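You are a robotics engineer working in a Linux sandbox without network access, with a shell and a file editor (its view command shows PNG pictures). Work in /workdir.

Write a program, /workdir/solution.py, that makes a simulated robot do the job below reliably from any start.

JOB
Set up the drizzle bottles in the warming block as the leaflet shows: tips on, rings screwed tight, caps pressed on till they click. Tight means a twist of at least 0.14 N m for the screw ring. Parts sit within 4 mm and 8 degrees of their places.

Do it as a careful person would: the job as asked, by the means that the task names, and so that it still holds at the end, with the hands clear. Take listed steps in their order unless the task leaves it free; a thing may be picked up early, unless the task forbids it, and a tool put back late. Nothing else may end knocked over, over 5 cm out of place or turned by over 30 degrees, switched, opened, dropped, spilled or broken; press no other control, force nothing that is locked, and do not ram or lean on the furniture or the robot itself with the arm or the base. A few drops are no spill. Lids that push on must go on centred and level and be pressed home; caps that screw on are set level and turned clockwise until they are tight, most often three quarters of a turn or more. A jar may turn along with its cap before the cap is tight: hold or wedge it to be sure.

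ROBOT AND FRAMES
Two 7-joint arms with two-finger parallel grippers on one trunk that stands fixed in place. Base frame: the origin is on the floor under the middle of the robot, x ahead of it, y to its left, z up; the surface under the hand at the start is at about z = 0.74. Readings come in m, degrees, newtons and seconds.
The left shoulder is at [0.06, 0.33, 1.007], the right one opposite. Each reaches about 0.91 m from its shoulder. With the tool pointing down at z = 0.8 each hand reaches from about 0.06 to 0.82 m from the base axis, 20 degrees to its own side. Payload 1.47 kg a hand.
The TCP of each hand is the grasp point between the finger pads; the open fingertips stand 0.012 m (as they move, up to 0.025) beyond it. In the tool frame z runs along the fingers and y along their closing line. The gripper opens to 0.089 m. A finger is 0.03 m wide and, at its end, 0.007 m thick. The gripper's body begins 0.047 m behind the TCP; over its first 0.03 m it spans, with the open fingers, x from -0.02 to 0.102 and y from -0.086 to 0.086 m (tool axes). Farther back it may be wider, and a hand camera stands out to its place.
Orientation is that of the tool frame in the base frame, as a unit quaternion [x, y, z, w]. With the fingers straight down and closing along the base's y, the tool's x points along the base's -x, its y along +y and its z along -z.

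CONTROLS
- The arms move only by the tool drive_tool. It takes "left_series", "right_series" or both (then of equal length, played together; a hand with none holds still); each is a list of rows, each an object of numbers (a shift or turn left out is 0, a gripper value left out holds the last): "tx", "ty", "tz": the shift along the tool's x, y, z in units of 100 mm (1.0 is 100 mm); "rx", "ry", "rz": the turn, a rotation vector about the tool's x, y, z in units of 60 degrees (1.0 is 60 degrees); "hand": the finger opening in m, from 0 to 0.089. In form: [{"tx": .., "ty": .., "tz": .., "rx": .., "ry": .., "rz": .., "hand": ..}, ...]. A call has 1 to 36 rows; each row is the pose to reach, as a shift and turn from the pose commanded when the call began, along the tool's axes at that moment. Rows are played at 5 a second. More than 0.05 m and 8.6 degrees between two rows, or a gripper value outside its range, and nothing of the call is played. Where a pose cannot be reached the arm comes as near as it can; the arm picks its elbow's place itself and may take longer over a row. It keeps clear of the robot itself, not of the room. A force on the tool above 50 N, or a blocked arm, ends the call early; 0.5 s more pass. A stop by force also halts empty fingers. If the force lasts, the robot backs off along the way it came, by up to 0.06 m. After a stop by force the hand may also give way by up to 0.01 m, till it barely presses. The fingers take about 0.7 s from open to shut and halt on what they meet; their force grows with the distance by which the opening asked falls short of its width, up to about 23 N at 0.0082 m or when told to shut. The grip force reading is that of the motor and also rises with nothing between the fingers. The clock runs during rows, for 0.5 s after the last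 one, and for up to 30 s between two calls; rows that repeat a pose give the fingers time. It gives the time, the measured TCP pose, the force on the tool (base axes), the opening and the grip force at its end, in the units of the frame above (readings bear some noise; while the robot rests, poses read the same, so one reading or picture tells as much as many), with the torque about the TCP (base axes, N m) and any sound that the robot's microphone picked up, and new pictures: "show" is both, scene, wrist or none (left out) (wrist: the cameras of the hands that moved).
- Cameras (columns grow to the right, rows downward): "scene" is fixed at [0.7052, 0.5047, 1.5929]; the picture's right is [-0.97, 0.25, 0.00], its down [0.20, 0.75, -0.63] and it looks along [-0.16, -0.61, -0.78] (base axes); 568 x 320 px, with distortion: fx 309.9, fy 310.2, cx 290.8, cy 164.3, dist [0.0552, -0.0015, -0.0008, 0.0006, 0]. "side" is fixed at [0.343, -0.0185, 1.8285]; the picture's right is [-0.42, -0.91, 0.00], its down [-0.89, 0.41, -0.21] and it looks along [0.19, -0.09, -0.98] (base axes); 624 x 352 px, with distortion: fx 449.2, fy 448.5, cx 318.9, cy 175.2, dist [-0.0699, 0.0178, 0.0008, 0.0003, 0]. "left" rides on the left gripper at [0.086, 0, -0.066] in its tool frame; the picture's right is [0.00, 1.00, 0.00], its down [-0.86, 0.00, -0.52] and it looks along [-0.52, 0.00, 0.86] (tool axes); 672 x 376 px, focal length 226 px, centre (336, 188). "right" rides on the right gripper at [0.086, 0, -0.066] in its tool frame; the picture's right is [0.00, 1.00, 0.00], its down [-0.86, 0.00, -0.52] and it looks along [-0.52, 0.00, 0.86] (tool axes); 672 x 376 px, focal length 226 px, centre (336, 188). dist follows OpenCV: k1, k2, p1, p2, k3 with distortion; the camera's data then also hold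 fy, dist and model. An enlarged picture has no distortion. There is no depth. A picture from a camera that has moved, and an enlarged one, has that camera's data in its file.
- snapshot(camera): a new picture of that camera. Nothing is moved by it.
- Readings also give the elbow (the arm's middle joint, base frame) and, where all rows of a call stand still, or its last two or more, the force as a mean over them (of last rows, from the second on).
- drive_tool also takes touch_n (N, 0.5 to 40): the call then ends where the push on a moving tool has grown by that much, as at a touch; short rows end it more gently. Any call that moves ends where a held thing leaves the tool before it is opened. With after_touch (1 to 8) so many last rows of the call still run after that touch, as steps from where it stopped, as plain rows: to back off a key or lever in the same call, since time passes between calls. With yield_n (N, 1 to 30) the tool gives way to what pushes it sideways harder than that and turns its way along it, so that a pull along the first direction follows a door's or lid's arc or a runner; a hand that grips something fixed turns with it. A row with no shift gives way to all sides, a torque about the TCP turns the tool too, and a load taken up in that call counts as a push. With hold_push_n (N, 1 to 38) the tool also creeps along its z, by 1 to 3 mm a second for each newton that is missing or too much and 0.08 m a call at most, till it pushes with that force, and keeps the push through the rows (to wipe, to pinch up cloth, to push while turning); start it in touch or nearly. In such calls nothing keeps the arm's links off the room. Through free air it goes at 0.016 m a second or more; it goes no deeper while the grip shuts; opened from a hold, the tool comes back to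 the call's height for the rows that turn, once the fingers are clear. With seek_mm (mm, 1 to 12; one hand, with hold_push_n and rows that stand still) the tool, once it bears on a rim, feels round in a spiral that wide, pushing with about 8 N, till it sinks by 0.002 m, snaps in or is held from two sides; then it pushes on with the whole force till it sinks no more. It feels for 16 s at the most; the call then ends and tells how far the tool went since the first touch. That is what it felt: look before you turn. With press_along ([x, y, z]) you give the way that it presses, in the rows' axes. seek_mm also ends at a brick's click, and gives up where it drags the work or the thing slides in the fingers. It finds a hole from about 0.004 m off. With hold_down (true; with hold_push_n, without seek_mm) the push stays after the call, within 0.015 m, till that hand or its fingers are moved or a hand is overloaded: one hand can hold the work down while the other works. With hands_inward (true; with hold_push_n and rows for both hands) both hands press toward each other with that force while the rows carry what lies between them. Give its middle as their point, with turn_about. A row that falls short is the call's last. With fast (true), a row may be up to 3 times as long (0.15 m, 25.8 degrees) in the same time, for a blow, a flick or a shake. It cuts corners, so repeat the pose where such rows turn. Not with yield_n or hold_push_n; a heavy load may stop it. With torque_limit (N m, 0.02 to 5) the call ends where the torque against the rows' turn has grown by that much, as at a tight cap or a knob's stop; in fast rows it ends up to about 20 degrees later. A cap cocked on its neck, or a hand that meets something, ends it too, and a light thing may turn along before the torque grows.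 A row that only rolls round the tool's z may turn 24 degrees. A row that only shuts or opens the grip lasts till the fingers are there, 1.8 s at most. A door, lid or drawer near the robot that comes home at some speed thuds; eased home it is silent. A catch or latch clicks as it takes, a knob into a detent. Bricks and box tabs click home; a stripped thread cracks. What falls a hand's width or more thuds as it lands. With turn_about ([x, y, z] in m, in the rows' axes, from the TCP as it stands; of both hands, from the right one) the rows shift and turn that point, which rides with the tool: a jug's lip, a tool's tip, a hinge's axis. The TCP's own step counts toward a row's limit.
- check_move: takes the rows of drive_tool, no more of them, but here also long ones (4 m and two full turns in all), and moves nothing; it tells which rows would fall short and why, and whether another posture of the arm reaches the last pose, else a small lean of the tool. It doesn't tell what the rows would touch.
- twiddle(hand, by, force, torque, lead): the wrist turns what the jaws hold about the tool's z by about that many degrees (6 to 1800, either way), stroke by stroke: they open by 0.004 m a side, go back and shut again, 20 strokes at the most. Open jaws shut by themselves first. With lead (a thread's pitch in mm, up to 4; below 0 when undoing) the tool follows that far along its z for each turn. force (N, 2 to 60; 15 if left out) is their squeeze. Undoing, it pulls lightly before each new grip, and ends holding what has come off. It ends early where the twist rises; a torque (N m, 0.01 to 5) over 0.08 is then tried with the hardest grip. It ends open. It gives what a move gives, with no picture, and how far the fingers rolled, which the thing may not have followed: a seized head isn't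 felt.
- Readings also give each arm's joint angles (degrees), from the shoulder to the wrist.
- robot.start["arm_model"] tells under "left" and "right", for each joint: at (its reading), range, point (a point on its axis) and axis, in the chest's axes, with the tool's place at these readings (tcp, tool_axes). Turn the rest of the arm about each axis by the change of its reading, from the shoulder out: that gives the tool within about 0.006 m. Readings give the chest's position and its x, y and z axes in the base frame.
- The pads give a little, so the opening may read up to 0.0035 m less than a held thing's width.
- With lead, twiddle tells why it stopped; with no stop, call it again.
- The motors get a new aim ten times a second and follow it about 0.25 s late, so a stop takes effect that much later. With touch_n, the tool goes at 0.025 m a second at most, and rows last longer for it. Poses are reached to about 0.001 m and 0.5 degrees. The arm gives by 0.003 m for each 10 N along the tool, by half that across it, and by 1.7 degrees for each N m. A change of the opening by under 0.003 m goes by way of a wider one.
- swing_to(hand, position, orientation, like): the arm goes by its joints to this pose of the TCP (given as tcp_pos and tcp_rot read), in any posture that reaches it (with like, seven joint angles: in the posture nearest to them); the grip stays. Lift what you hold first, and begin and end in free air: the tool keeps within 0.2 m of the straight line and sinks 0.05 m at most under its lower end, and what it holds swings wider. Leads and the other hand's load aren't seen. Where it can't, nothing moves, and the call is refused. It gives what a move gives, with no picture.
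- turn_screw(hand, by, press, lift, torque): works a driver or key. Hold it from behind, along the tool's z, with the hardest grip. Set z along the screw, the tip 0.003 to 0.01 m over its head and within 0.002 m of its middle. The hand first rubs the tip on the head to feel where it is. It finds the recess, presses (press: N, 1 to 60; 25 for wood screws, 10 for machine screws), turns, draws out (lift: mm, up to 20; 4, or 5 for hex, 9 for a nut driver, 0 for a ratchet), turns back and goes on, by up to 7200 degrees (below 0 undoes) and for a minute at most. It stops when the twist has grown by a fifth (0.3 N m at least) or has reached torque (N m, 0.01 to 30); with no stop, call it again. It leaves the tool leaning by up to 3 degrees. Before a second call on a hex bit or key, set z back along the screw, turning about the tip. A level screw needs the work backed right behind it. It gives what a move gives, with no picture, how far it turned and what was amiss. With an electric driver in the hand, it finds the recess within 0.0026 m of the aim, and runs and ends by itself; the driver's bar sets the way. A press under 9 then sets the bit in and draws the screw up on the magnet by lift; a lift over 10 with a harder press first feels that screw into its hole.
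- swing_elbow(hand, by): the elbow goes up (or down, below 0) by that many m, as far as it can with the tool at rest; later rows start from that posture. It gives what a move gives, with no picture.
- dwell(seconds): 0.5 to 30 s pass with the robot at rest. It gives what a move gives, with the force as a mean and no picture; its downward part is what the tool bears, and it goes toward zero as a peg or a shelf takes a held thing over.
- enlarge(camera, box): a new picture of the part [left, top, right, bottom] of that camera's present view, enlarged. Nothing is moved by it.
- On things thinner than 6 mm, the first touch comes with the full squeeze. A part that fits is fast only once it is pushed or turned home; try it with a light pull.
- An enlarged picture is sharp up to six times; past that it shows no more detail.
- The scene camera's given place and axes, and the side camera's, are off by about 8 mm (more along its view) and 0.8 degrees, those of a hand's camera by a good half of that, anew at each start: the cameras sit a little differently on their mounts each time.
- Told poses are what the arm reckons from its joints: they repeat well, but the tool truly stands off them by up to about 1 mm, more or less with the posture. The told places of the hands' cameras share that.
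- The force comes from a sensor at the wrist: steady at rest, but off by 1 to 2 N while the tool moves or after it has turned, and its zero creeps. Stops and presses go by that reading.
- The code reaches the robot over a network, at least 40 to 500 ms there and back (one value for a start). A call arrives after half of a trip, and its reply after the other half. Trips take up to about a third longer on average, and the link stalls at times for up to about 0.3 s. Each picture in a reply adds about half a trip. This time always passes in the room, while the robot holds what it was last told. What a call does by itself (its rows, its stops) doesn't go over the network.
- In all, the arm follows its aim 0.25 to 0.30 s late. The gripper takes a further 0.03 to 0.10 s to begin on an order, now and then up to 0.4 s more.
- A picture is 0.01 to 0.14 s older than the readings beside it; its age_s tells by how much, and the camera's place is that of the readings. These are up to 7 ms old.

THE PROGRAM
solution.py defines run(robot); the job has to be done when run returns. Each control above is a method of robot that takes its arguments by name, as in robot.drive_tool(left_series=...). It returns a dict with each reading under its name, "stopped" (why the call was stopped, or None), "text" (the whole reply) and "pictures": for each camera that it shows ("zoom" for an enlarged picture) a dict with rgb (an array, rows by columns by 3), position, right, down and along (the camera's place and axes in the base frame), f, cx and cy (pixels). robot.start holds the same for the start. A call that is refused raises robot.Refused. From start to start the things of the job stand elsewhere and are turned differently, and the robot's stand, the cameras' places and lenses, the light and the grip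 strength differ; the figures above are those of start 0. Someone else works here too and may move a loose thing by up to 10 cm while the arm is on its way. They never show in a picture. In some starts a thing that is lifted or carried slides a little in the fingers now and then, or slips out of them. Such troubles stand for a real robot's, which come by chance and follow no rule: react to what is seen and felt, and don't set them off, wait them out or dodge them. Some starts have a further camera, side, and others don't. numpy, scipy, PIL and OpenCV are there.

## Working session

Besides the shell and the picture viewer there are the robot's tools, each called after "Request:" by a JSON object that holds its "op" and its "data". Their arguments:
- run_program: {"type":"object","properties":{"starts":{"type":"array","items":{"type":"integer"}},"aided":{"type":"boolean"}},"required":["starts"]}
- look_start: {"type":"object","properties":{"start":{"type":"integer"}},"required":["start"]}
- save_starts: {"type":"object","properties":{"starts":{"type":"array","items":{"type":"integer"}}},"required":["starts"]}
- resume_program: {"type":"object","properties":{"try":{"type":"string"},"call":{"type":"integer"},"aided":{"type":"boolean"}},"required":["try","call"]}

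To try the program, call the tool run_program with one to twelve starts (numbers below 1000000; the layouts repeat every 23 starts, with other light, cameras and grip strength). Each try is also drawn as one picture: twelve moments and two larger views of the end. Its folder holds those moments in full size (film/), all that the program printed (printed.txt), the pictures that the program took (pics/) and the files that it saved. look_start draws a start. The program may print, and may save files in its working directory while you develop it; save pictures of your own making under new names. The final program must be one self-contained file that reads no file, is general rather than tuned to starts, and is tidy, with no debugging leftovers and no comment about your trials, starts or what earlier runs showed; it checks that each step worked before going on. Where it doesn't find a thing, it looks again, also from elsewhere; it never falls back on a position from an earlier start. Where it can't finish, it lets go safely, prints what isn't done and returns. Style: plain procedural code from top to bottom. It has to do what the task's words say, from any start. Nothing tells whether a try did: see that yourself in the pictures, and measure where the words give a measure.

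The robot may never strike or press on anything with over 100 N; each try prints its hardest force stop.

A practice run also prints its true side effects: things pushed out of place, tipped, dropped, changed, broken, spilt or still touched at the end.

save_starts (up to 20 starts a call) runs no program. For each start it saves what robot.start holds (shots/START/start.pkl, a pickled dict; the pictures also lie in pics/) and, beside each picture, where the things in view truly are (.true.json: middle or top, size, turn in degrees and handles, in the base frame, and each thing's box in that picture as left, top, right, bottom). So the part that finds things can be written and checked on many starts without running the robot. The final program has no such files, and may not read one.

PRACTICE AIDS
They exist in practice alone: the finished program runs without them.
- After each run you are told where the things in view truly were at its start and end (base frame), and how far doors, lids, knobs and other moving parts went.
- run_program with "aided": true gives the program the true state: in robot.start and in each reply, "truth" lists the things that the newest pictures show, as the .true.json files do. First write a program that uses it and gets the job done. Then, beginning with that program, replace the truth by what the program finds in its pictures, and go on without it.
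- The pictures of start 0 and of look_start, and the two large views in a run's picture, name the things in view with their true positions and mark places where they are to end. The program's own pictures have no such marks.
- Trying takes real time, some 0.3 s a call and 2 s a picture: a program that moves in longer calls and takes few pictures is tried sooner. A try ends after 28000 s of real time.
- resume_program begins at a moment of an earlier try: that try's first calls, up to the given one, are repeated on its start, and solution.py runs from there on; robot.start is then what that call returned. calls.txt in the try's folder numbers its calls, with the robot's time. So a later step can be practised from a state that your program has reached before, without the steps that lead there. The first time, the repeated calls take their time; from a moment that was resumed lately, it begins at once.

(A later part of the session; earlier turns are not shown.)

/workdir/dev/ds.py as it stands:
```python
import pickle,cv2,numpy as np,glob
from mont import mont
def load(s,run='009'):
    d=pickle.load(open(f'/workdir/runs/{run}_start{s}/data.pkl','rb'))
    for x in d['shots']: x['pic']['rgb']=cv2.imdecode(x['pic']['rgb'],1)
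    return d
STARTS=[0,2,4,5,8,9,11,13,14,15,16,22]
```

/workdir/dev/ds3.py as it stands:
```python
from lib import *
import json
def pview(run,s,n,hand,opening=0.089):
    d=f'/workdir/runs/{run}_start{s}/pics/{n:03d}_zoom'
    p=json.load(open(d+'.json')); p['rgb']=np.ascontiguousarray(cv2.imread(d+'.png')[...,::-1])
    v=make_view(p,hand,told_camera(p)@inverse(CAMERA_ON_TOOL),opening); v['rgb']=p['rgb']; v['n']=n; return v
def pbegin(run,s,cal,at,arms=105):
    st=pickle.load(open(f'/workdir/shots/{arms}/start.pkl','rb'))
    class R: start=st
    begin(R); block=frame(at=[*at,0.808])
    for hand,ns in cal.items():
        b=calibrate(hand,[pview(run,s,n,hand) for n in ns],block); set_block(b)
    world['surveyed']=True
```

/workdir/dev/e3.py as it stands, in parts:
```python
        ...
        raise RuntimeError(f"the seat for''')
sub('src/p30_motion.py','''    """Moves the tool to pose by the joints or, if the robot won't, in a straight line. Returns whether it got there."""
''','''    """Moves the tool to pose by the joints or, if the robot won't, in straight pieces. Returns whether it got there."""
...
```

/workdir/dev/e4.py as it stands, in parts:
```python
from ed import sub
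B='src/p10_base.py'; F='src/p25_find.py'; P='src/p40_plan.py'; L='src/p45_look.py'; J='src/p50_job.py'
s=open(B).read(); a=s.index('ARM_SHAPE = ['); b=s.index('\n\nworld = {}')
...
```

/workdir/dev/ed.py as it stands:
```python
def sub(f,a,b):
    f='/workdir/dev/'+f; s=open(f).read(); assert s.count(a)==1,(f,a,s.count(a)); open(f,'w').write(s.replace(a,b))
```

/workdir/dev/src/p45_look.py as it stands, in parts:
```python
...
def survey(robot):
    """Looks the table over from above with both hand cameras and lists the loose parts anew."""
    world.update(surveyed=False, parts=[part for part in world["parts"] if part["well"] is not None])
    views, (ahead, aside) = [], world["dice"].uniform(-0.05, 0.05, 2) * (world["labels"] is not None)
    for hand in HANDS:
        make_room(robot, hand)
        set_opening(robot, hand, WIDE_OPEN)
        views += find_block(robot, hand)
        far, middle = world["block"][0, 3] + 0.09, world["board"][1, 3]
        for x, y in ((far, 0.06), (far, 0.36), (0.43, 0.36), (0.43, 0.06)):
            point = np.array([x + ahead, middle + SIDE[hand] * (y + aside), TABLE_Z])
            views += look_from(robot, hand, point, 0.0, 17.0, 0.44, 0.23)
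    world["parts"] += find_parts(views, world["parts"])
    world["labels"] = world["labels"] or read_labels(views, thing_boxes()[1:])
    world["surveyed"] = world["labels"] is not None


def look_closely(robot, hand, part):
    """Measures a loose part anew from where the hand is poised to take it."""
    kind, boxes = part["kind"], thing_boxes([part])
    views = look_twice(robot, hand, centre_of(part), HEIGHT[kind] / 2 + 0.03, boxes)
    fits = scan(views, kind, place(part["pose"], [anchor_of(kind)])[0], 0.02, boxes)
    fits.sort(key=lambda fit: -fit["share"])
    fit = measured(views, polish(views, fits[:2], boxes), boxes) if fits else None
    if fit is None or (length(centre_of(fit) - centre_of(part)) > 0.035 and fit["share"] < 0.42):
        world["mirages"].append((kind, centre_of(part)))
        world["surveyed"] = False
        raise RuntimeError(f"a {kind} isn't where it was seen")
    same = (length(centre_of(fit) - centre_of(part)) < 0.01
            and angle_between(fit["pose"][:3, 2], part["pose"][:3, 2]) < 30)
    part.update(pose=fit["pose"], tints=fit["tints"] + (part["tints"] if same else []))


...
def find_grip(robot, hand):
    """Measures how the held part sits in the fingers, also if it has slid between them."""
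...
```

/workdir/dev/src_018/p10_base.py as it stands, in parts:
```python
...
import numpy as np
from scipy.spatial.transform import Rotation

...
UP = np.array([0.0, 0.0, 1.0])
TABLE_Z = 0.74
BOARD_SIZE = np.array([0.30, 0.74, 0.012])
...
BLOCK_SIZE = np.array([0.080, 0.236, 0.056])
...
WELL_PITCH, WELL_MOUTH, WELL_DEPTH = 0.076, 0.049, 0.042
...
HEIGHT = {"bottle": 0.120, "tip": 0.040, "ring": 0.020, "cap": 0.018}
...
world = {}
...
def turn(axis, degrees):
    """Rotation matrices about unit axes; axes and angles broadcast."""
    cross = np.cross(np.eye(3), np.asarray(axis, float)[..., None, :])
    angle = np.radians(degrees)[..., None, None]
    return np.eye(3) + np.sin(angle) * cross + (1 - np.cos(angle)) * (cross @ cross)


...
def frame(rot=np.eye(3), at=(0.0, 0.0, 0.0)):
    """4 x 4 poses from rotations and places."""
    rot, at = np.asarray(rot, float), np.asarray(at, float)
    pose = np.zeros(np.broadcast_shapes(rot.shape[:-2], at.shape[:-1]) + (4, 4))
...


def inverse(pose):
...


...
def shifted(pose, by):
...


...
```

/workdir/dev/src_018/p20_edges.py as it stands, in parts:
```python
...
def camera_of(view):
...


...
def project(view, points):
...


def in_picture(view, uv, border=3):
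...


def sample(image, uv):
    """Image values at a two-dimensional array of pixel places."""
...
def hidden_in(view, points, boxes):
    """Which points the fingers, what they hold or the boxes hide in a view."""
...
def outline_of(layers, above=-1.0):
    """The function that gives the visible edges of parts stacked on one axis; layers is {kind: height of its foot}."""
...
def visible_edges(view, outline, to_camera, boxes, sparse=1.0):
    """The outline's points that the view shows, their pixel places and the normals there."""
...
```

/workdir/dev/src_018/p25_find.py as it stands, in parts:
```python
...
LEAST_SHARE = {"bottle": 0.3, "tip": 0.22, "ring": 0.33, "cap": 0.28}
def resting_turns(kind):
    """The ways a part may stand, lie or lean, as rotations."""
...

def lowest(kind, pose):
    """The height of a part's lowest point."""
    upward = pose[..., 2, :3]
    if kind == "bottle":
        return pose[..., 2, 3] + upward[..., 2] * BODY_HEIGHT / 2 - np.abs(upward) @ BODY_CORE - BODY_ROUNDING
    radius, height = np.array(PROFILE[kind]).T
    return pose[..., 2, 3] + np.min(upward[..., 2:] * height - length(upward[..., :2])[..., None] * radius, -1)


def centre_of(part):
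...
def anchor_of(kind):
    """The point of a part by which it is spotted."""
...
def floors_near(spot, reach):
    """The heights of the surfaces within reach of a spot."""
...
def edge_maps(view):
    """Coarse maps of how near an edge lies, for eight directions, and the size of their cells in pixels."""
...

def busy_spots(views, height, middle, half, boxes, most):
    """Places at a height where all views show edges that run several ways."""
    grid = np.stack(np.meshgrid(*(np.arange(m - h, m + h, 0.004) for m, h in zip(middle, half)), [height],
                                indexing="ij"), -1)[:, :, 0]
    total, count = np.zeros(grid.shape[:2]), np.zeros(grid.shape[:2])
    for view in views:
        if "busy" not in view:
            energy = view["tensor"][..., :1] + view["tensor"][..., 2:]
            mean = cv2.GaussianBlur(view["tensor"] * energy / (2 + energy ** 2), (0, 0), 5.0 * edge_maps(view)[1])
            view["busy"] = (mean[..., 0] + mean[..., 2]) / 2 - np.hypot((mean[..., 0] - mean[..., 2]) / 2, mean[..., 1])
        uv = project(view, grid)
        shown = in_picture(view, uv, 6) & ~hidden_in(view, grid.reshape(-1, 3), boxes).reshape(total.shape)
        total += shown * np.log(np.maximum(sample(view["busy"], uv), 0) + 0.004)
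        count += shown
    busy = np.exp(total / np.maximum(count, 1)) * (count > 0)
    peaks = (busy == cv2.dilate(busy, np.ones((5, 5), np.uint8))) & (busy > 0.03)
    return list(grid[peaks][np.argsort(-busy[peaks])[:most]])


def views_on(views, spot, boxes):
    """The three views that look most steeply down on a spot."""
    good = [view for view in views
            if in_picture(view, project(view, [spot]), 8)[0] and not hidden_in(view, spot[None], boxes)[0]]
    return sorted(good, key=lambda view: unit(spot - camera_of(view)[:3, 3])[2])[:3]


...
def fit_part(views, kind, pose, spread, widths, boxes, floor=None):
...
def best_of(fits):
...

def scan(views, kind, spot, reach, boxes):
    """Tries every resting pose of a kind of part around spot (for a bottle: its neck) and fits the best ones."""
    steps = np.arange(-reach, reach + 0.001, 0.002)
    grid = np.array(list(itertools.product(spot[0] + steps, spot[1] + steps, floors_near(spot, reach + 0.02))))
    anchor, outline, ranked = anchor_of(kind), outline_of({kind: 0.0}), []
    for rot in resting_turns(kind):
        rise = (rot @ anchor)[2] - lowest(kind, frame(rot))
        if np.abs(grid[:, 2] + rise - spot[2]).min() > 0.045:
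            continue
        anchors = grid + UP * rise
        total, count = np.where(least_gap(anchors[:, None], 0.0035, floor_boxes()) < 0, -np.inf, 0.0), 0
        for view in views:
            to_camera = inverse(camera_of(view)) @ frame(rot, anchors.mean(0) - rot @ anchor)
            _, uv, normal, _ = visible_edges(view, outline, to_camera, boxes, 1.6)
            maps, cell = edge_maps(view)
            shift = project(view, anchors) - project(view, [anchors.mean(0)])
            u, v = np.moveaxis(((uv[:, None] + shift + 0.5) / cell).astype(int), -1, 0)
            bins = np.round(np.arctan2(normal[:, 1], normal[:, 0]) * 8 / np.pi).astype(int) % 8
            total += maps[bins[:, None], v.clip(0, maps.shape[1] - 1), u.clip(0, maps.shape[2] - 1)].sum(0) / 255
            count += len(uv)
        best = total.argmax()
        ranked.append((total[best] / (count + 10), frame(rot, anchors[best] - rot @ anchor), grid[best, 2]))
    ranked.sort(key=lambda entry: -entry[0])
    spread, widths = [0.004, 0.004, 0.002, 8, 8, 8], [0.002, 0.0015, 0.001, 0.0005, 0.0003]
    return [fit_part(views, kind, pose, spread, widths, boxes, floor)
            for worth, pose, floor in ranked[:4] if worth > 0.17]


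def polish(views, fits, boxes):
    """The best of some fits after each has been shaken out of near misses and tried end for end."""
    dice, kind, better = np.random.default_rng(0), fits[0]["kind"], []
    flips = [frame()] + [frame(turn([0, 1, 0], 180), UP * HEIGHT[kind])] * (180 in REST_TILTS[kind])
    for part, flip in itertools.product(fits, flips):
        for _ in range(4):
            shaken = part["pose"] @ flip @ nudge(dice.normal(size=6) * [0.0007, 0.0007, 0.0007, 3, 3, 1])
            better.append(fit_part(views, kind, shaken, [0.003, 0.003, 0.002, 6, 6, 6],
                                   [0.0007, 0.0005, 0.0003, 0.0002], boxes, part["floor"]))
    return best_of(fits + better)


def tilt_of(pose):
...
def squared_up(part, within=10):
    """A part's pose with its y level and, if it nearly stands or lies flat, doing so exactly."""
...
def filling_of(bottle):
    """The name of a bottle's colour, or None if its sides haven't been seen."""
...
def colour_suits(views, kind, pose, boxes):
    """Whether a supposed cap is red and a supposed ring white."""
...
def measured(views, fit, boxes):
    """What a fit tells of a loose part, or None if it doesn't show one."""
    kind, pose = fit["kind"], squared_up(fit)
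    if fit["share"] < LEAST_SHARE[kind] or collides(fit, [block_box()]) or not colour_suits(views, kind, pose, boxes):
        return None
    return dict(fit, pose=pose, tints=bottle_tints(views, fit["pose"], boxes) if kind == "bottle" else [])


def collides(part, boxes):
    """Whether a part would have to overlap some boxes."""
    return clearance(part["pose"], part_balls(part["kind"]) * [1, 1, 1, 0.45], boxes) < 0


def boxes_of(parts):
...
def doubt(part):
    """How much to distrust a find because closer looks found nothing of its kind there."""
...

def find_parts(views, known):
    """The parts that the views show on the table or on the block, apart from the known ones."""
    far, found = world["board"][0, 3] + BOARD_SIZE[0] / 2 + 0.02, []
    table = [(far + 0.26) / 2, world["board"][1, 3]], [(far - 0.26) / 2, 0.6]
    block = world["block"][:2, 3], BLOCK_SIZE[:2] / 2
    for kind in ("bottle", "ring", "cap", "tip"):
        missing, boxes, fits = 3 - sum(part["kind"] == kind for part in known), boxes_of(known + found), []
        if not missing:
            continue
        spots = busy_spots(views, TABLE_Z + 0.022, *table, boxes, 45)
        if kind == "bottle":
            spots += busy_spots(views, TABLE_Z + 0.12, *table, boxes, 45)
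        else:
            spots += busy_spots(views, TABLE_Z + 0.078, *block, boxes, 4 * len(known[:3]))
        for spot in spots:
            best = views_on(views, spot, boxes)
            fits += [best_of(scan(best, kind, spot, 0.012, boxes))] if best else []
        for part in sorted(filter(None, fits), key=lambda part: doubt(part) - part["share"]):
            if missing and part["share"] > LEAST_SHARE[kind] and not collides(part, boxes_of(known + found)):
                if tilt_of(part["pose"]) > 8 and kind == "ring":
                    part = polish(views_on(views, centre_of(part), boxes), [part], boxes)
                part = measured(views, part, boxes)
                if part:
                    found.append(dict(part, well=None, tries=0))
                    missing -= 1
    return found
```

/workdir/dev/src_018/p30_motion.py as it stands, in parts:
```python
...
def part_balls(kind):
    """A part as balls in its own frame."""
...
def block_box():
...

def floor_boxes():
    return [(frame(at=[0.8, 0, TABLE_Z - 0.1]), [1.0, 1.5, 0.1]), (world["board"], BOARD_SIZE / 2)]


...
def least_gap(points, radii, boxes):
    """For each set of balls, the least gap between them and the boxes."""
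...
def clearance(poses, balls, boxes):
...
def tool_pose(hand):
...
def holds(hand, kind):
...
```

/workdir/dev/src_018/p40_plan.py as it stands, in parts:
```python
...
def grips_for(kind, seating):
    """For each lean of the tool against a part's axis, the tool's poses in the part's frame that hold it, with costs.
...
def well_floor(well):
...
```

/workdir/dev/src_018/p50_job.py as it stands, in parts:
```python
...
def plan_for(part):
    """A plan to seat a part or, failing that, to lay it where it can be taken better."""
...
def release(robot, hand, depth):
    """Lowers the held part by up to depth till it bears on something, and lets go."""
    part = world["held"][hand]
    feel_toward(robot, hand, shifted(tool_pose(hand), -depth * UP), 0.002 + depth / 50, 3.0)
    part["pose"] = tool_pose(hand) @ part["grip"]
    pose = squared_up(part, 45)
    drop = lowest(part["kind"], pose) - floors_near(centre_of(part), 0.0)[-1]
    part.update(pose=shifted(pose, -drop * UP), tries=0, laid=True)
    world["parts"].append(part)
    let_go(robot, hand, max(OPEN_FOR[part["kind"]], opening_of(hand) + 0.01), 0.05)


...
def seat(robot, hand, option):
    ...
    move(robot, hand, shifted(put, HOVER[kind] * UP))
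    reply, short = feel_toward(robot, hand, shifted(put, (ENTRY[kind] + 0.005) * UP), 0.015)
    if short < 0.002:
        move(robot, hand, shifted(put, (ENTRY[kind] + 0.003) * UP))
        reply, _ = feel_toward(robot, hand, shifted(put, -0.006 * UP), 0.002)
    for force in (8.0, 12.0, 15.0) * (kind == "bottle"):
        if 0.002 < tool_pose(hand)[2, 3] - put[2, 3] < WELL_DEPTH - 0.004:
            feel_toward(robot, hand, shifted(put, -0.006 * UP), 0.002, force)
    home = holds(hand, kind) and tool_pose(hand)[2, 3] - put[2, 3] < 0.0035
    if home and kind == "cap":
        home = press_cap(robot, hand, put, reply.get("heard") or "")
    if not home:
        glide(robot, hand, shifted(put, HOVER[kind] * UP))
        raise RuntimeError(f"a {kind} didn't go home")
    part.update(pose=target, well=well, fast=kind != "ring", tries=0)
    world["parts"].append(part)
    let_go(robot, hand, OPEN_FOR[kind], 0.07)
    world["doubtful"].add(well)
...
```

```bash
cd /workdir/dev; cat > t41.py <<'EOF'
from ds3 import *
import lib
pbegin('018',107,dict(right=[10,14,17,20,24]),(0.565,-0.02))
print(world['block'][:3,3]*1e3)
_fn=fit_near
def fn(*a):
    r=_fn(*a); print('   ',round(r['share'],2),np.round(r['pose'][:3,3]*1e3,1),np.round(r['pose'][:3,2]*1e3)); return r
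lib.fit_near=fn
for n in (177,193,210,226):
    v=pview('018',107,n,'right',0.044); tool=v['tool']
    best=None
    for tools,costs in grips_for('bottle',True):
        t=tools[costs.argmin()]; pose=tool@inverse(t)
        if tilt_of(pose)<4: best=pose; g=t
    part=dict(kind='bottle',pose=best,grip=inverse(g)); world['held']={'right':part}
    lib.look=lambda *a:v; lib.tool_pose=lambda h:tool; lib.holds=lambda *a:True
    print(n,'prior',np.round(best[:3,3]*1e3,1),'tcp',np.round(tool[:3,3]*1e3,1),np.round(tool[:3,2],2)); find_grip(None,'right')
EOF
export OMP_NUM_THREADS=1 OPENBLAS_NUM_THREADS=1; python t41.py
```

```text
[564.38 -20.34 807.47]
177 prior [653.  -21.6 845.5] tcp [652.6 -30.3 923.9] [ 0.01  0.5  -0.87]
    0.22 [653.4 -19.9 840.9] [  -0.   -2. 1000.]
    0.34 [653.5 -18.9 840.3] [  -1.  -24. 1000.]
193 prior [650.7 -21.1 845.1] tcp [650.6 -29.8 923.5] [ 0.    0.5  -0.87]
    0.19 [650.2 -23.  843.6] [  17.   15. 1000.]
    0.36 [650.8 -19.7 840.2] [   5.   15. 1000.]
210 prior [651.9 -21.5 844.1] tcp [651.8 -30.3 922.4] [ 0.    0.5  -0.87]
    0.2 [651.2 -23.8 842.5] [  16.   24. 1000.]
    0.32 [651.2 -15.5 839.5] [   8.   16. 1000.]
226 prior [651.6 -21.6 843.9] tcp [651.5 -30.6 922.2] [ 0.    0.5  -0.87]
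    0.19 [651.  -23.9 842.3] [  16.   21. 1000.]
    0.36 [651.6 -20.9 839.1] [   7.   18. 1000.]
```

```bash
cd /workdir/runs/018_start105/pics; python3 -c "
import cv2,numpy as np
n=[307,310,318,323,326,334,385,388,412]
ims=[cv2.resize(cv2.imread(f'{k:03d}_zoom.png'),(600,336)) for k in n]
for k,i in zip(n,ims): cv2.putText(i,str(k),(5,20),0,0.7,(0,255,255),2)
cv2.imwrite('/workdir/dev/v.png',np.vstack([np.hstack(ims[i:i+3]) for i in range(0,9,3)]))
"; cd /workdir; grep -h -B4 'SETBACK.*left the tool' runs/01[2-7]*/log.txt | grep -E 'SETBACK|SEAT|TAKE|LAY|held \[|seat #|grip #' | cut -c1-110 | head -60; cat dev/dbg_inj.py | tail -32
```

```text
 660.3    held [('right', 0.0352)]
 660.3 SEAT ring right 0 c0.1
 665.8 SETBACK the right arm stopped on its way: stopped (right hand): the held thing left the tool; the comma
 552.8    held [('right', 0.0204)]
 552.8 SEAT tip right 1 c0.1
 556.6 SETBACK the right arm stopped on its way: stopped (right hand): the held thing left the tool; the comma
 401.4    held [('right', 0.0359)]
 401.4 SEAT ring right 0 c0.1
 408.7 SETBACK the right arm stopped on its way: stopped (right hand): the held thing left the tool; the comma
1386.3    held [('right', 0.0137)]
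1386.3 SEAT cap right 1 c0.1
1389.0 SETBACK the right arm stopped on its way: stopped (right hand): the held thing left the tool; the comma
1306.5    held [('right', 0.0)]
1306.5 SEAT cap right 1 c0.8
1307.8 SETBACK the right arm stopped on its way: stopped (right hand): the held thing left the tool; the comma
 318.3    held [('right', 0.0182)]
 318.3 SEAT tip right 0 c0.0
 319.4 SETBACK the right arm stopped on its way: stopped (right hand): the held thing left the tool; the comma
 969.8    held [('right', 0.0353)]
 969.8 SEAT ring right 2 c0.2
 974.3 SETBACK the right arm stopped on its way: stopped (right hand): the held thing left the tool; the comma
 446.8    held [('left', 0.0347)]
 446.8 SEAT ring left 1 c0.1
 450.5 SETBACK the left arm stopped on its way: stopped (left hand): the held thing left the tool; the command
 167.7    held [('left', 0.044)]
 167.7 SEAT bottle left 2 c0.2
 171.6 SETBACK the left arm stopped on its way: stopped (left hand): the held thing left the tool; the command
1006.9 LAY ring None
1012.2 SETBACK the right arm stopped on its way: stopped (right hand): the held thing left the tool; the comma
1881.1    held [('right', 0.0132)]
1881.1 SEAT cap right 2 c0.1
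1882.3 SETBACK the right arm stopped on its way: stopped (right hand): the held thing left the tool; the comma
def held_now(hand): p=world['held'][hand]; return dict(p,pose=tool_pose(hand)@p['grip'])
hook('find_grip',lambda robot,hand:held_now(hand),lambda r,s,robot,hand:log(f"   grip #{len(SHOTS)-1} {LAST['fit']['share']:.2f} moved{mm(centre_of(held_now(hand))-centre_of(s))} turned{angle_between(s['pose'][:3,2],held_now(hand)['pose'][:3,2]):.1f}",'prior',err(s),'fit',err(held_now(hand))))
hook('inspect',lambda robot,hand,part:centre_of(part),lambda r,s,robot,hand,part:log(f"   inspect #{len(SHOTS)-2} {LAST['fit']['share']:.2f}",None if r is None else mm(r),f"moved{mm(centre_of(part)-s)[:2]}",err(LAST['fit'])))
hook('feel_toward',None,lambda r,s,robot,hand,*a:(r[0]['stopped'] or r[1]>0.002) and log(f"   feel short {mm(r[1])} F{r[0][hand+'_ft_force']} open {opening_of(hand)}",'touch' if r[0]['stopped'] else ''))
hook('take_stock',lambda robot:log('SETBACK',sys.exc_info()[1]))
_run=run
def run(robot):
    try: _run(Spy(robot))
    except Exception: log(traceback.format_exc()); print('CRASH',traceback.format_exc()[-200:])
    log('END',steps_left(),f"cpu{time.process_time():.0f}",'MB',resource.getrusage(0).ru_maxrss//1024)
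    pickle.dump(SHOTS,open('shots.pkl','wb'))
# ---- injected false beliefs
CNT={}
def nth(k): CNT[k]=CNT.get(k,0)+1; return CNT[k]
_seat=seat
def seat(robot,hand,o):
    part=world['held'][hand]; k=part['kind']; n=CNT.get(k,0)+1
    global press_cap
    pc=press_cap
    if k=='cap' and n==2: press_cap=lambda *a:True
    try: _seat(robot,hand,o)
    finally: press_cap=pc
    nth(k)
    if (k,n) in(('tip',1),('cap',1),('cap',2)): part['fast']=False; log('INJECT loose',k)
    if (k,n) in(('bottle',3),('cap',3)): forget(part); log('INJECT forget',k)
_tighten=tighten
def tighten(robot,ring):
    _tighten(robot,ring); n=nth('tight')
    if n==1: forget(stack_in(ring['well'])[1]); ring['fast']=world['surveyed']=False; log('INJECT no tip')
    if n==4: forget(ring); log('INJECT forget ring')
hook('press_home',lambda robot,p:log('PRESS HOME',p['well']))
hook('suppose_seated',lambda *a:log('SUPPOSE',a))
```

View /workdir/dev/v.png

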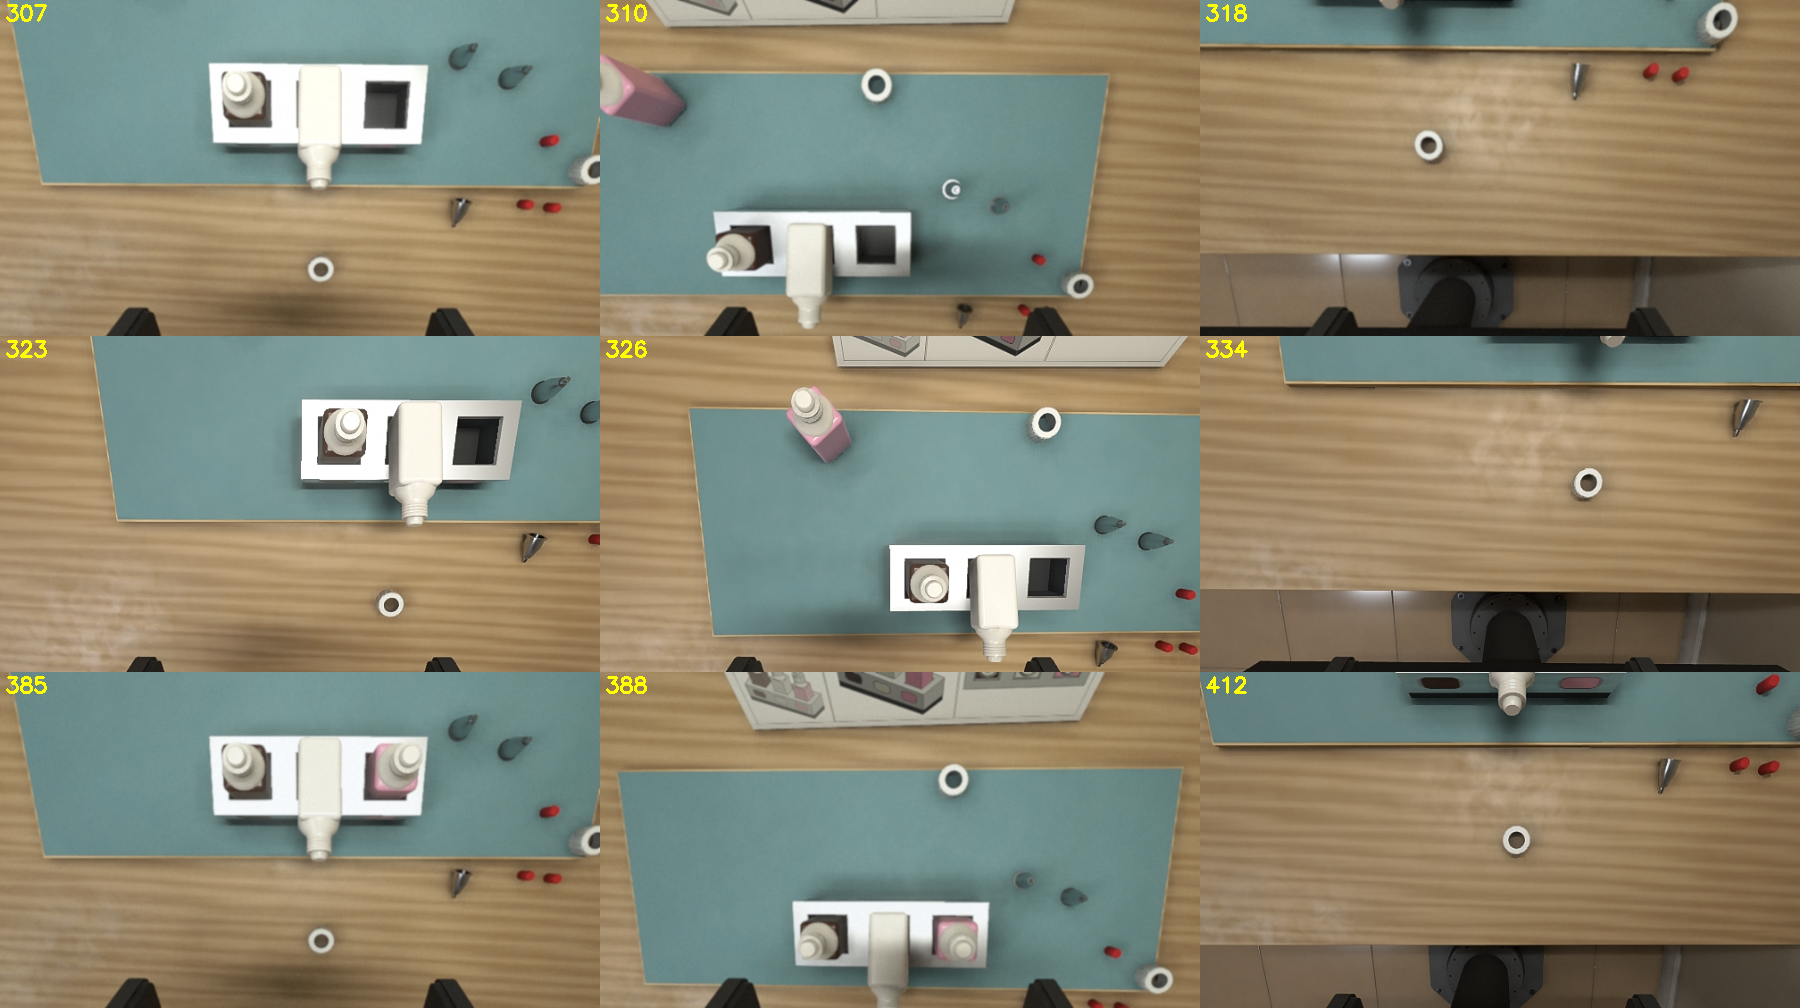

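```bash
cd /workdir/dev; python - <<'EOF'
from ed import sub
F='src/p25_find.py'
sub('src/p10_base.py','from scipy.spatial.transform import Rotation','from scipy.ndimage import maximum_filter\nfrom scipy.spatial.transform import Rotation')
sub(F,'''def lowest(kind, pose):''','''def any_turns(kind):
    """Rotations that point a part every way."""
    step, spins = (10, (0, 30, 60)) if kind == "bottle" else (20, (0,))
    return np.array([turn(UP, yaw) @ turn([0, 1, 0], tilt) @ turn(UP, spin)
                     for tilt in range(0, 181, step) for spin in spins
                     for yaw in np.arange(0, 360, step / (np.sin(np.radians(tilt)) + 0.001))])


def lowest(kind, pose):''')
old=open(F).read()
a=old.index('def busy_spots('); b=old.index('def views_on(')
sub(F,old[a:b],'''def busyness(views, points, boxes):
    """How strongly all views show edges that run several ways at each of some rows of points."""
    total, count = np.zeros(points.shape[:2]), np.zeros(points.shape[:2])
    for view in views:
        if "busy" not in view:
            energy = view["tensor"][..., :1] + view["tensor"][..., 2:]
            mean = cv2.GaussianBlur(view["tensor"] * energy / (2 + energy ** 2), (0, 0), 5.0 * edge_maps(view)[1])
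            view["busy"] = (mean[..., 0] + mean[..., 2]) / 2 - np.hypot((mean[..., 0] - mean[..., 2]) / 2, mean[..., 1])
        uv = project(view, points)
        shown = in_picture(view, uv, 6) & ~hidden_in(view, points.reshape(-1, 3), boxes).reshape(total.shape)
        total += shown * np.log(np.maximum(sample(view["busy"], uv), 0) + 0.004)
        count += shown
    return np.exp(total / np.maximum(count, 1)) * (count > 0)


def busy_spots(views, heights, middle, half, boxes):
    """Places at these heights over the table that are busier than their surroundings, the busiest first."""
    axes = [np.arange(m - h, m + h, 0.004) for m, h in zip(middle, half)] + [TABLE_Z + np.array(heights)]
    grid = np.stack(np.meshgrid(*axes, indexing="ij"), -1).swapaxes(0, 2)
    busy = np.array([busyness(views, layer, boxes) for layer in grid])
    peaks = (busy == maximum_filter(busy, 5)) & (busy > 0.03)
    return list(grid[peaks][np.argsort(-busy[peaks])])


''')
old=open(F).read()
a=old.index('def scan('); b=old.index('def polish(')
sub(F,old[a:b],'''def best_anchor(views, kind, rot, anchors, boxes):
    """How well the outline of a part so turned meets the views' edges at the best of some places, and that pose."""
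    anchor, outline = anchor_of(kind), outline_of({kind: 0.0})
    total, count = np.where(least_gap(anchors[:, None], 0.0035, floor_boxes()) < 0, -np.inf, 0.0), 0
    for view in views:
        to_camera = inverse(camera_of(view)) @ frame(rot, anchors.mean(0) - rot @ anchor)
        _, uv, normal, _ = visible_edges(view, outline, to_camera, boxes, 1.6)
        maps, cell = edge_maps(view)
        shift = project(view, anchors) - project(view, [anchors.mean(0)])
        u, v = np.moveaxis(((uv[:, None] + shift + 0.5) / cell).astype(int), -1, 0)
        bins = np.round(np.arctan2(normal[:, 1], normal[:, 0]) * 8 / np.pi).astype(int) % 8
        total += maps[bins[:, None], v.clip(0, maps.shape[1] - 1), u.clip(0, maps.shape[2] - 1)].sum(0) / 255
        count += len(uv)
    return total.max() / (count + 10), frame(rot, anchors[total.argmax()] - rot @ anchor)


def scan(views, kind, spot, reach, boxes):
    """Tries every resting pose of a kind of part around spot (for a bottle: its neck) and fits the best ones."""
    steps, floors = np.arange(-reach, reach + 0.001, 0.002), floors_near(spot, reach + 0.02)
    grid, ranked = np.array(list(itertools.product(spot[0] + steps, spot[1] + steps, floors))), []
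    for rot in resting_turns(kind):
        rise = (rot @ anchor_of(kind))[2] - lowest(kind, frame(rot))
        if np.abs(floors + rise - spot[2]).min() <= 0.045:
            ranked.append(best_anchor(views, kind, rot, grid + UP * rise, boxes))
    ranked.sort(key=lambda entry: -entry[0])
    spread, widths = [0.004, 0.004, 0.002, 8, 8, 8], [0.002, 0.0015, 0.001, 0.0005, 0.0003]
    return [fit_part(views, kind, pose, spread, widths, boxes, lowest(kind, pose))
            for worth, pose in ranked[:4] if worth > 0.17]


def fit_perched(views, kind, pose, boxes):
    return fit_part(views, kind, pose, [0.005, 0.005, 0.005, 8, 8, 15], [0.003, 0.002, 0.001, 0.0005, 0.0003], boxes)


def scan_perched(views, kind, spot, boxes):
    """Like scan, for a part that lies on, leans against or sticks in the block or what stands there."""
    steps, turns = np.linspace(-0.012, 0.012, 9), any_turns(kind)
    anchors = spot + np.array(list(itertools.product(steps, steps, 1.5 * steps)))
    poses = frame(turns, spot - turns @ anchor_of(kind))
    touching = np.abs(clearance(poses, part_balls(kind), block_walls() + boxes[1:])) < 0.02
    ranked = [best_anchor(views, kind, rot, anchors, boxes)
              for rot in turns[touching & (lowest(kind, poses) > TABLE_Z - 0.01)]]
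    ranked.sort(key=lambda entry: -entry[0])
    return [fit_perched(views, kind, pose, boxes) for worth, pose in ranked[:8] if worth > 0.17]


''')
sub(F,'''    kind, pose = fit["kind"], squared_up(fit)
    if fit["share"] < LEAST_SHARE[kind] or collides(fit, [block_box()]) or not colour_suits(views, kind, pose, boxes):
''','''    kind, pose = fit["kind"], fit["pose"] if fit["floor"] is None else squared_up(fit)
    if fit["share"] < LEAST_SHARE[kind] or collides(fit, []) or not colour_suits(views, kind, pose, boxes):
''')
sub(F,'''def collides(part, boxes):
    """Whether a part would have to overlap some boxes."""
    return clearance(part["pose"], part_balls(part["kind"]) * [1, 1, 1, 0.45], boxes) < 0
''','''def collides(fit, others):
    """Whether a fitted part would have to overlap the block or other parts."""
    block = block_walls() if fit["floor"] is None else [block_box()]
    return clearance(fit["pose"], part_balls(fit["kind"]) * [1, 1, 1, 0.45], block + boxes_of(others)[1:]) < 0
''')
old=open(F).read()
a=old.index('def find_parts(')
sub(F,old[a:],'''def resting_fits(views, kind, known):
    """Fits of a kind of part wherever one may rest on the table, on the board or on the block."""
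    far, boxes = world["board"][0, 3] + BOARD_SIZE[0] / 2 + 0.02, boxes_of(known)
    table = [(far + 0.26) / 2, world["board"][1, 3]], [(far - 0.26) / 2, 0.6]
    spots = busy_spots(views, [0.022], *table, boxes)[:45]
    if kind == "bottle":
        spots += busy_spots(views, [0.12], *table, boxes)[:45]
    else:
        spots += busy_spots(views, [0.078], world["block"][:2, 3], BLOCK_SIZE[:2] / 2, boxes)[:4 * len(known[:3])]
    return [best_of(scan(good, kind, spot, 0.012, boxes)) for spot in spots if (good := views_on(views, spot, boxes))]


def perched_fits(views, kind, known):
    """Fits of a kind of part wherever one may have come to lie on or against the block."""
    boxes, half = boxes_of(known), BLOCK_SIZE[:2] / 2 + HEIGHT[kind]
    spots = busy_spots(views, np.arange(0.012, 0.2, 0.008), world["block"][:2, 3], half, boxes)
    spots = [spot for spot in spots if least_gap(spot[None], 0.005, [block_box()] + floor_boxes()) > 0][:8]
    return [best_of(scan_perched(good, kind, spot, boxes)) for spot in spots if (good := views_on(views, spot, boxes))]


def choose(views, fits, known, most):
    """The most credible parts among some fits."""
    chosen, boxes = [], boxes_of(known)
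    for fit in sorted(filter(None, fits), key=lambda fit: doubt(fit) - fit["share"]):
        if len(chosen) < most and fit["share"] > LEAST_SHARE[fit["kind"]] and not collides(fit, known + chosen):
            if tilt_of(fit["pose"]) > 8 and fit["kind"] == "ring":
                fit = polish(views_on(views, centre_of(fit), boxes), [fit], boxes)
            part = measured(views, fit, boxes)
            chosen += [dict(part, well=None, tries=0)] if part else []
    return chosen


def find_parts(views, parts, fallen):
    """The given parts and the further ones that the views show. If some may have fallen, odd poses are tried too."""
    for kind in ("bottle", "ring", "cap", "tip"):
        missing = 3 - sum(part["kind"] == kind for part in parts)
        fits = resting_fits(views, kind, parts) if missing else []
        chosen = choose(views, fits, parts, missing)
        sure = [part for part in chosen if part["share"] - doubt(part) > LEAST_SHARE[kind]]
        if fallen and len(sure) < missing:
            chosen = choose(views, fits + perched_fits(views, kind, parts + sure), parts, missing)
        parts = parts + chosen
    return parts
''')
sub('src/p30_motion.py','''def floor_boxes():''','''def block_walls():
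    """The walls round the block's wells as boxes."""
    (middle, (x, y, z)), mouth = block_box(), WELL_MOUTH / 2
    return ([(middle @ frame(at=[side * (x + mouth) / 2, 0, 0]), [(x - mouth) / 2, y, z]) for side in (-1, 1)]
            + [(middle @ frame(at=[0, k * WELL_PITCH / 2, 0]), [x, WELL_PITCH / 2 - mouth, z]) for k in (-3, -1, 1, 3)])


def floor_boxes():''')
sub('src/p45_look.py','''    world["parts"] += find_parts(views, world["parts"])
''','''    world["parts"] = find_parts(views, world["parts"], fallen=again)
''')
sub('src/p45_look.py','''    views, (ahead, aside) = [], world["dice"].uniform(-0.05, 0.05, 2) * (world["labels"] is not None)
''','''    views, again = [], world["labels"] is not None
    ahead, aside = world["dice"].uniform(-0.05, 0.05, 2) * again
''')
sub('src/p45_look.py','''    fits.sort(key=lambda fit: -fit["share"])
''','''    fits += [fit_perched(views, kind, part["pose"], boxes)] if part["floor"] is None else []
    fits.sort(key=lambda fit: -fit["share"])
''')
sub('src/p45_look.py','''    part.update(pose=fit["pose"], tints=''','''    part.update(pose=fit["pose"], floor=fit["floor"], tints=''')
sub('src/p50_job.py','''    drop = lowest(part["kind"], pose) - floors_near(centre_of(part), 0.0)[-1]
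    part.update(pose=shifted(pose, -drop * UP), tries=0, laid=True)
''','''    floor = floors_near(centre_of(part), 0.0)[-1]
    part.update(pose=shifted(pose, (floor - lowest(part["kind"], pose)) * UP), floor=floor, tries=0, laid=True)
''')
sub('src/p50_job.py','''    home = holds(hand, kind) and tool_pose(hand)[2, 3] - put[2, 3] < 0.0035
''','''    home = holds(hand, kind) and tool_pose(hand)[2, 3] - put[2, 3] < (0.01 if kind == "bottle" else 0.0035)
''')
EOF
grep -n "collides\|busy_spots\|find_parts" src/*.py; cat t31.py
cat > t42.py <<'EOF'
from ds3 import *
import lib,time
pbegin('018',105,dict(right=[6,10,13,16,21],left=[39,43,46,49,54]),(0.665,-0.07))
print(world['block'][:3,3]*1e3)
def seated(w): return dict(kind='bottle',pose=well_floor(w),well=w)
_sp=scan_perched
def sp(views,kind,spot,boxes):
    t=time.process_time(); r=_sp(views,kind,spot,boxes); b=best_of(r)
    print('   spot',(spot*1e3).round(),b and (round(b['share'],2),(centre_of(b)*1e3).round(),round(tilt_of(b['pose']))),[round(x['share'],2) for x in r],f"{time.process_time()-t:.1f}s"); return r
lib.scan_perched=sp
for R,L,known in (([307,310,312,315,318],[323,326,328,332,334],[2]),([385,388,390,393,395],[401,405,407,410,412],[0,2])):
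    V=[pview('018',105,n,'right') for n in R]+[pview('018',105,n,'left') for n in L]
    t=time.process_time(); P=find_parts(V,[seated(w) for w in known],True)
    for p in P:
        if p['well'] is None: print(p['kind'],filling_of(p) if p['kind']=='bottle' else '',round(p['share'],2),(centre_of(p)*1e3).round(),round(tilt_of(p['pose']),1),p['floor'])
    print(f"{time.process_time()-t:.0f}s")
    world['parts']=P; world['labels']=['pink','white','dark']; pickle.dump({k:v for k,v in world.items()},open('w105.pkl','wb'))
    for p in P:
        if p['well'] is None and p['floor'] is None:
            pl=plan_for(p); print(pl and (pl['hand'],pl['well'],pl['cost'],pl['pick'][:3,2:].T,p['pose'][:3,:3]))
EOF
export OMP_NUM_THREADS=1 OPENBLAS_NUM_THREADS=1; python t42.py
```

```text
src/p25_find.py:88:def busy_spots(views, heights, middle, half, boxes):
src/p25_find.py:248:    if fit["share"] < LEAST_SHARE[kind] or collides(fit, []) or not colour_suits(views, kind, pose, boxes):
src/p25_find.py:253:def collides(fit, others):
src/p25_find.py:272:    spots = busy_spots(views, [0.022], *table, boxes)[:45]
src/p25_find.py:274:        spots += busy_spots(views, [0.12], *table, boxes)[:45]
src/p25_find.py:276:        spots += busy_spots(views, [0.078], world["block"][:2, 3], BLOCK_SIZE[:2] / 2, boxes)[:4 * len(known[:3])]
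src/p25_find.py:283:    spots = busy_spots(views, np.arange(0.012, 0.2, 0.008), world["block"][:2, 3], half, boxes)
src/p25_find.py:292:        if len(chosen) < most and fit["share"] > LEAST_SHARE[fit["kind"]] and not collides(fit, known + chosen):
src/p25_find.py:300:def find_parts(views, parts, fallen):
src/p45_look.py:136:    world["parts"] = find_parts(views, world["parts"], fallen=again)
from ds2 import *
import resource
for a in sys.argv[1:]:
    run,s=a.split(':'); S=shots(run,s); n=next(i for i,x in enumerate(S) if x['tag']!='survey'); enter(S[n]); world['parts']=[]
    T={(t['name'],tuple(t['centre'])) for x in S[:n] for t in (x['truth'] or []) if t['name'] in KIND}
    V=[view(x) for x in S[:n]]; t0=time.process_time(); F=find_parts(V,[]); out=[]
    for p in F:
        d=min(length(centre_of(p)-c) for k,c in T if KIND[k]==p['kind'])
        out.append(f"{p['kind'][0]}{(filling_of(p) or '?')[0] if p['kind']=='bottle' else ''}{p['share']:.2f}"+(f"!{d*1000:.0f}" if d>0.006 else ''))
    print(a,len(F),' '.join(out),f"{time.process_time()-t0:.0f}s",resource.getrusage(0).ru_maxrss//1024,flush=True)
[665.06 -70.23 808.19]
   spot [ 733. -220.  912.] (np.float64(0.15), array([ 705., -216.,  865.]), 29) [np.float64(0.14), np.float64(0.14), np.float64(0.14), np.float64(0.15), np.float64(0.14), np.float64(0.12), np.float64(0.14), np.float64(0.12)] 0.4s
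   spot [ 565. -232.  920.] None [] 0.1s
   spot [ 561. -260.  880.] None [] 0.2s
   spot [ 613. -236.  928.] None [] 0.1s
   spot [ 561. -260.  912.] None [] 0.1s
   spot [785. 104. 928.] (np.float64(0.25), array([795., 102., 898.]), 5) [np.float64(0.21), np.float64(0.19), np.float64(0.12), np.float64(0.14), np.float64(0.17), np.float64(0.22), np.float64(0.17), np.float64(0.25)] 0.8s
   spot [581. -56. 880.] (np.float64(0.37), array([634., -69., 839.]), 74) [np.float64(0.2), np.float64(0.15), np.float64(0.37), np.float64(0.36), np.float64(0.19), np.float64(0.27), np.float64(0.3), np.float64(0.32)] 2.0s
bottle pink 0.5 [836. 124. 812.] 0.0 0.752
bottle white 0.37 [634. -69. 839.] 74.3 None
ring  0.54 [458. -80. 751.] 14.4 0.7400000000000001
ring  0.53 [ 853. -147.  763.] 0.0 0.7520000000000001
ring  0.53 [ 599. -427.  760.] 180.0 0.752
cap  0.73 [ 635. -370.  760.] 0.0 0.752
cap  0.63 [ 548. -399.  748.] 0.0 0.74
cap  0.6 [ 552. -362.  748.] 0.0 0.74
tip  0.5 [ 730. -244.  770.] 0.0 0.752
tip  0.47 [ 709. -310.  770.] 0.0 0.752
tip  0.33 [ 539. -269.  747.] 107.0 0.74
58s
('right', 1, np.float64(2.3267695460509623), array([[ 0.9 , -0.01, -0.43],
       [ 0.61, -0.07,  0.85]]), array([[-0.27,  0.01, -0.96],
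       [-0.05, -1.  ,  0.  ],
       [-0.96,  0.05,  0.27]]))
   spot [ 565. -220.  936.] None [] 0.2s
   spot [ 613. -236.  928.] (np.float64(0.25), array([ 599., -213.,  918.]), 46) [np.float64(0.25), np.float64(0.14)] 0.4s
   spot [581. -56. 856.] (np.float64(0.4), array([634., -69., 834.]), 75) [np.float64(0.38), np.float64(0.38), np.float64(0.32), np.float64(0.35), np.float64(0.4), np.float64(0.34), np.float64(0.37), np.float64(0.25)] 3.6s
   spot [ 589. -300.  904.] None [] 0.1s
   spot [ 661. -160.  880.] (np.float64(0.54), array([ 670., -159.,  942.]), 174) [np.float64(0.34), np.float64(0.44), np.float64(0.33), np.float64(0.35), np.float64(0.34), np.float64(0.43), np.float64(0.54), np.float64(0.23)] 3.2s
   spot [ 649. -168.  848.] (np.float64(0.34), array([ 688., -184.,  885.]), 131) [np.float64(0.31), np.float64(0.2), np.float64(0.21), np.float64(0.32), np.float64(0.34), np.float64(0.26), np.float64(0.26), np.float64(0.09)] 2.4s
   spot [581. -76. 856.] (np.float64(0.4), array([633., -69., 833.]), 74) [np.float64(0.37), np.float64(0.39), np.float64(0.32), np.float64(0.4), np.float64(0.32), np.float64(0.38), np.float64(0.33), np.float64(0.19)] 3.7s
   spot [ 569. -176.  936.] (np.float64(0.08), array([ 586., -134.,  908.]), 62) [np.float64(0.04), np.float64(0.08), np.float64(0.06), np.float64(0.06)] 0.7s
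bottle white 0.54 [ 670. -159.  942.] 174.1 None
ring  0.67 [461. -80. 750.] 0.0 0.74
ring  0.54 [ 599. -428.  760.] 0.0 0.752
ring  0.52 [ 853. -147.  763.] 0.0 0.752
cap  0.71 [ 635. -370.  759.] 0.0 0.752
cap  0.65 [ 548. -399.  748.] 0.0 0.74
cap  0.65 [ 552. -362.  748.] 0.0 0.74
tip  0.5 [ 709. -310.  770.] 0.0 0.752
tip  0.46 [ 731. -245.  772.] 0.0 0.752
tip  0.27 [ 538. -270.  749.] 107.0 0.74
73s
('right', None, np.float64(6.723412926404538), array([[ 0.52, -0.76, -0.38],
       [ 0.66, -0.15,  0.93]]), array([[-0.56,  0.83, -0.02],
       [ 0.83,  0.55,  0.1 ],
       [ 0.1 ,  0.04, -0.99]]))
```

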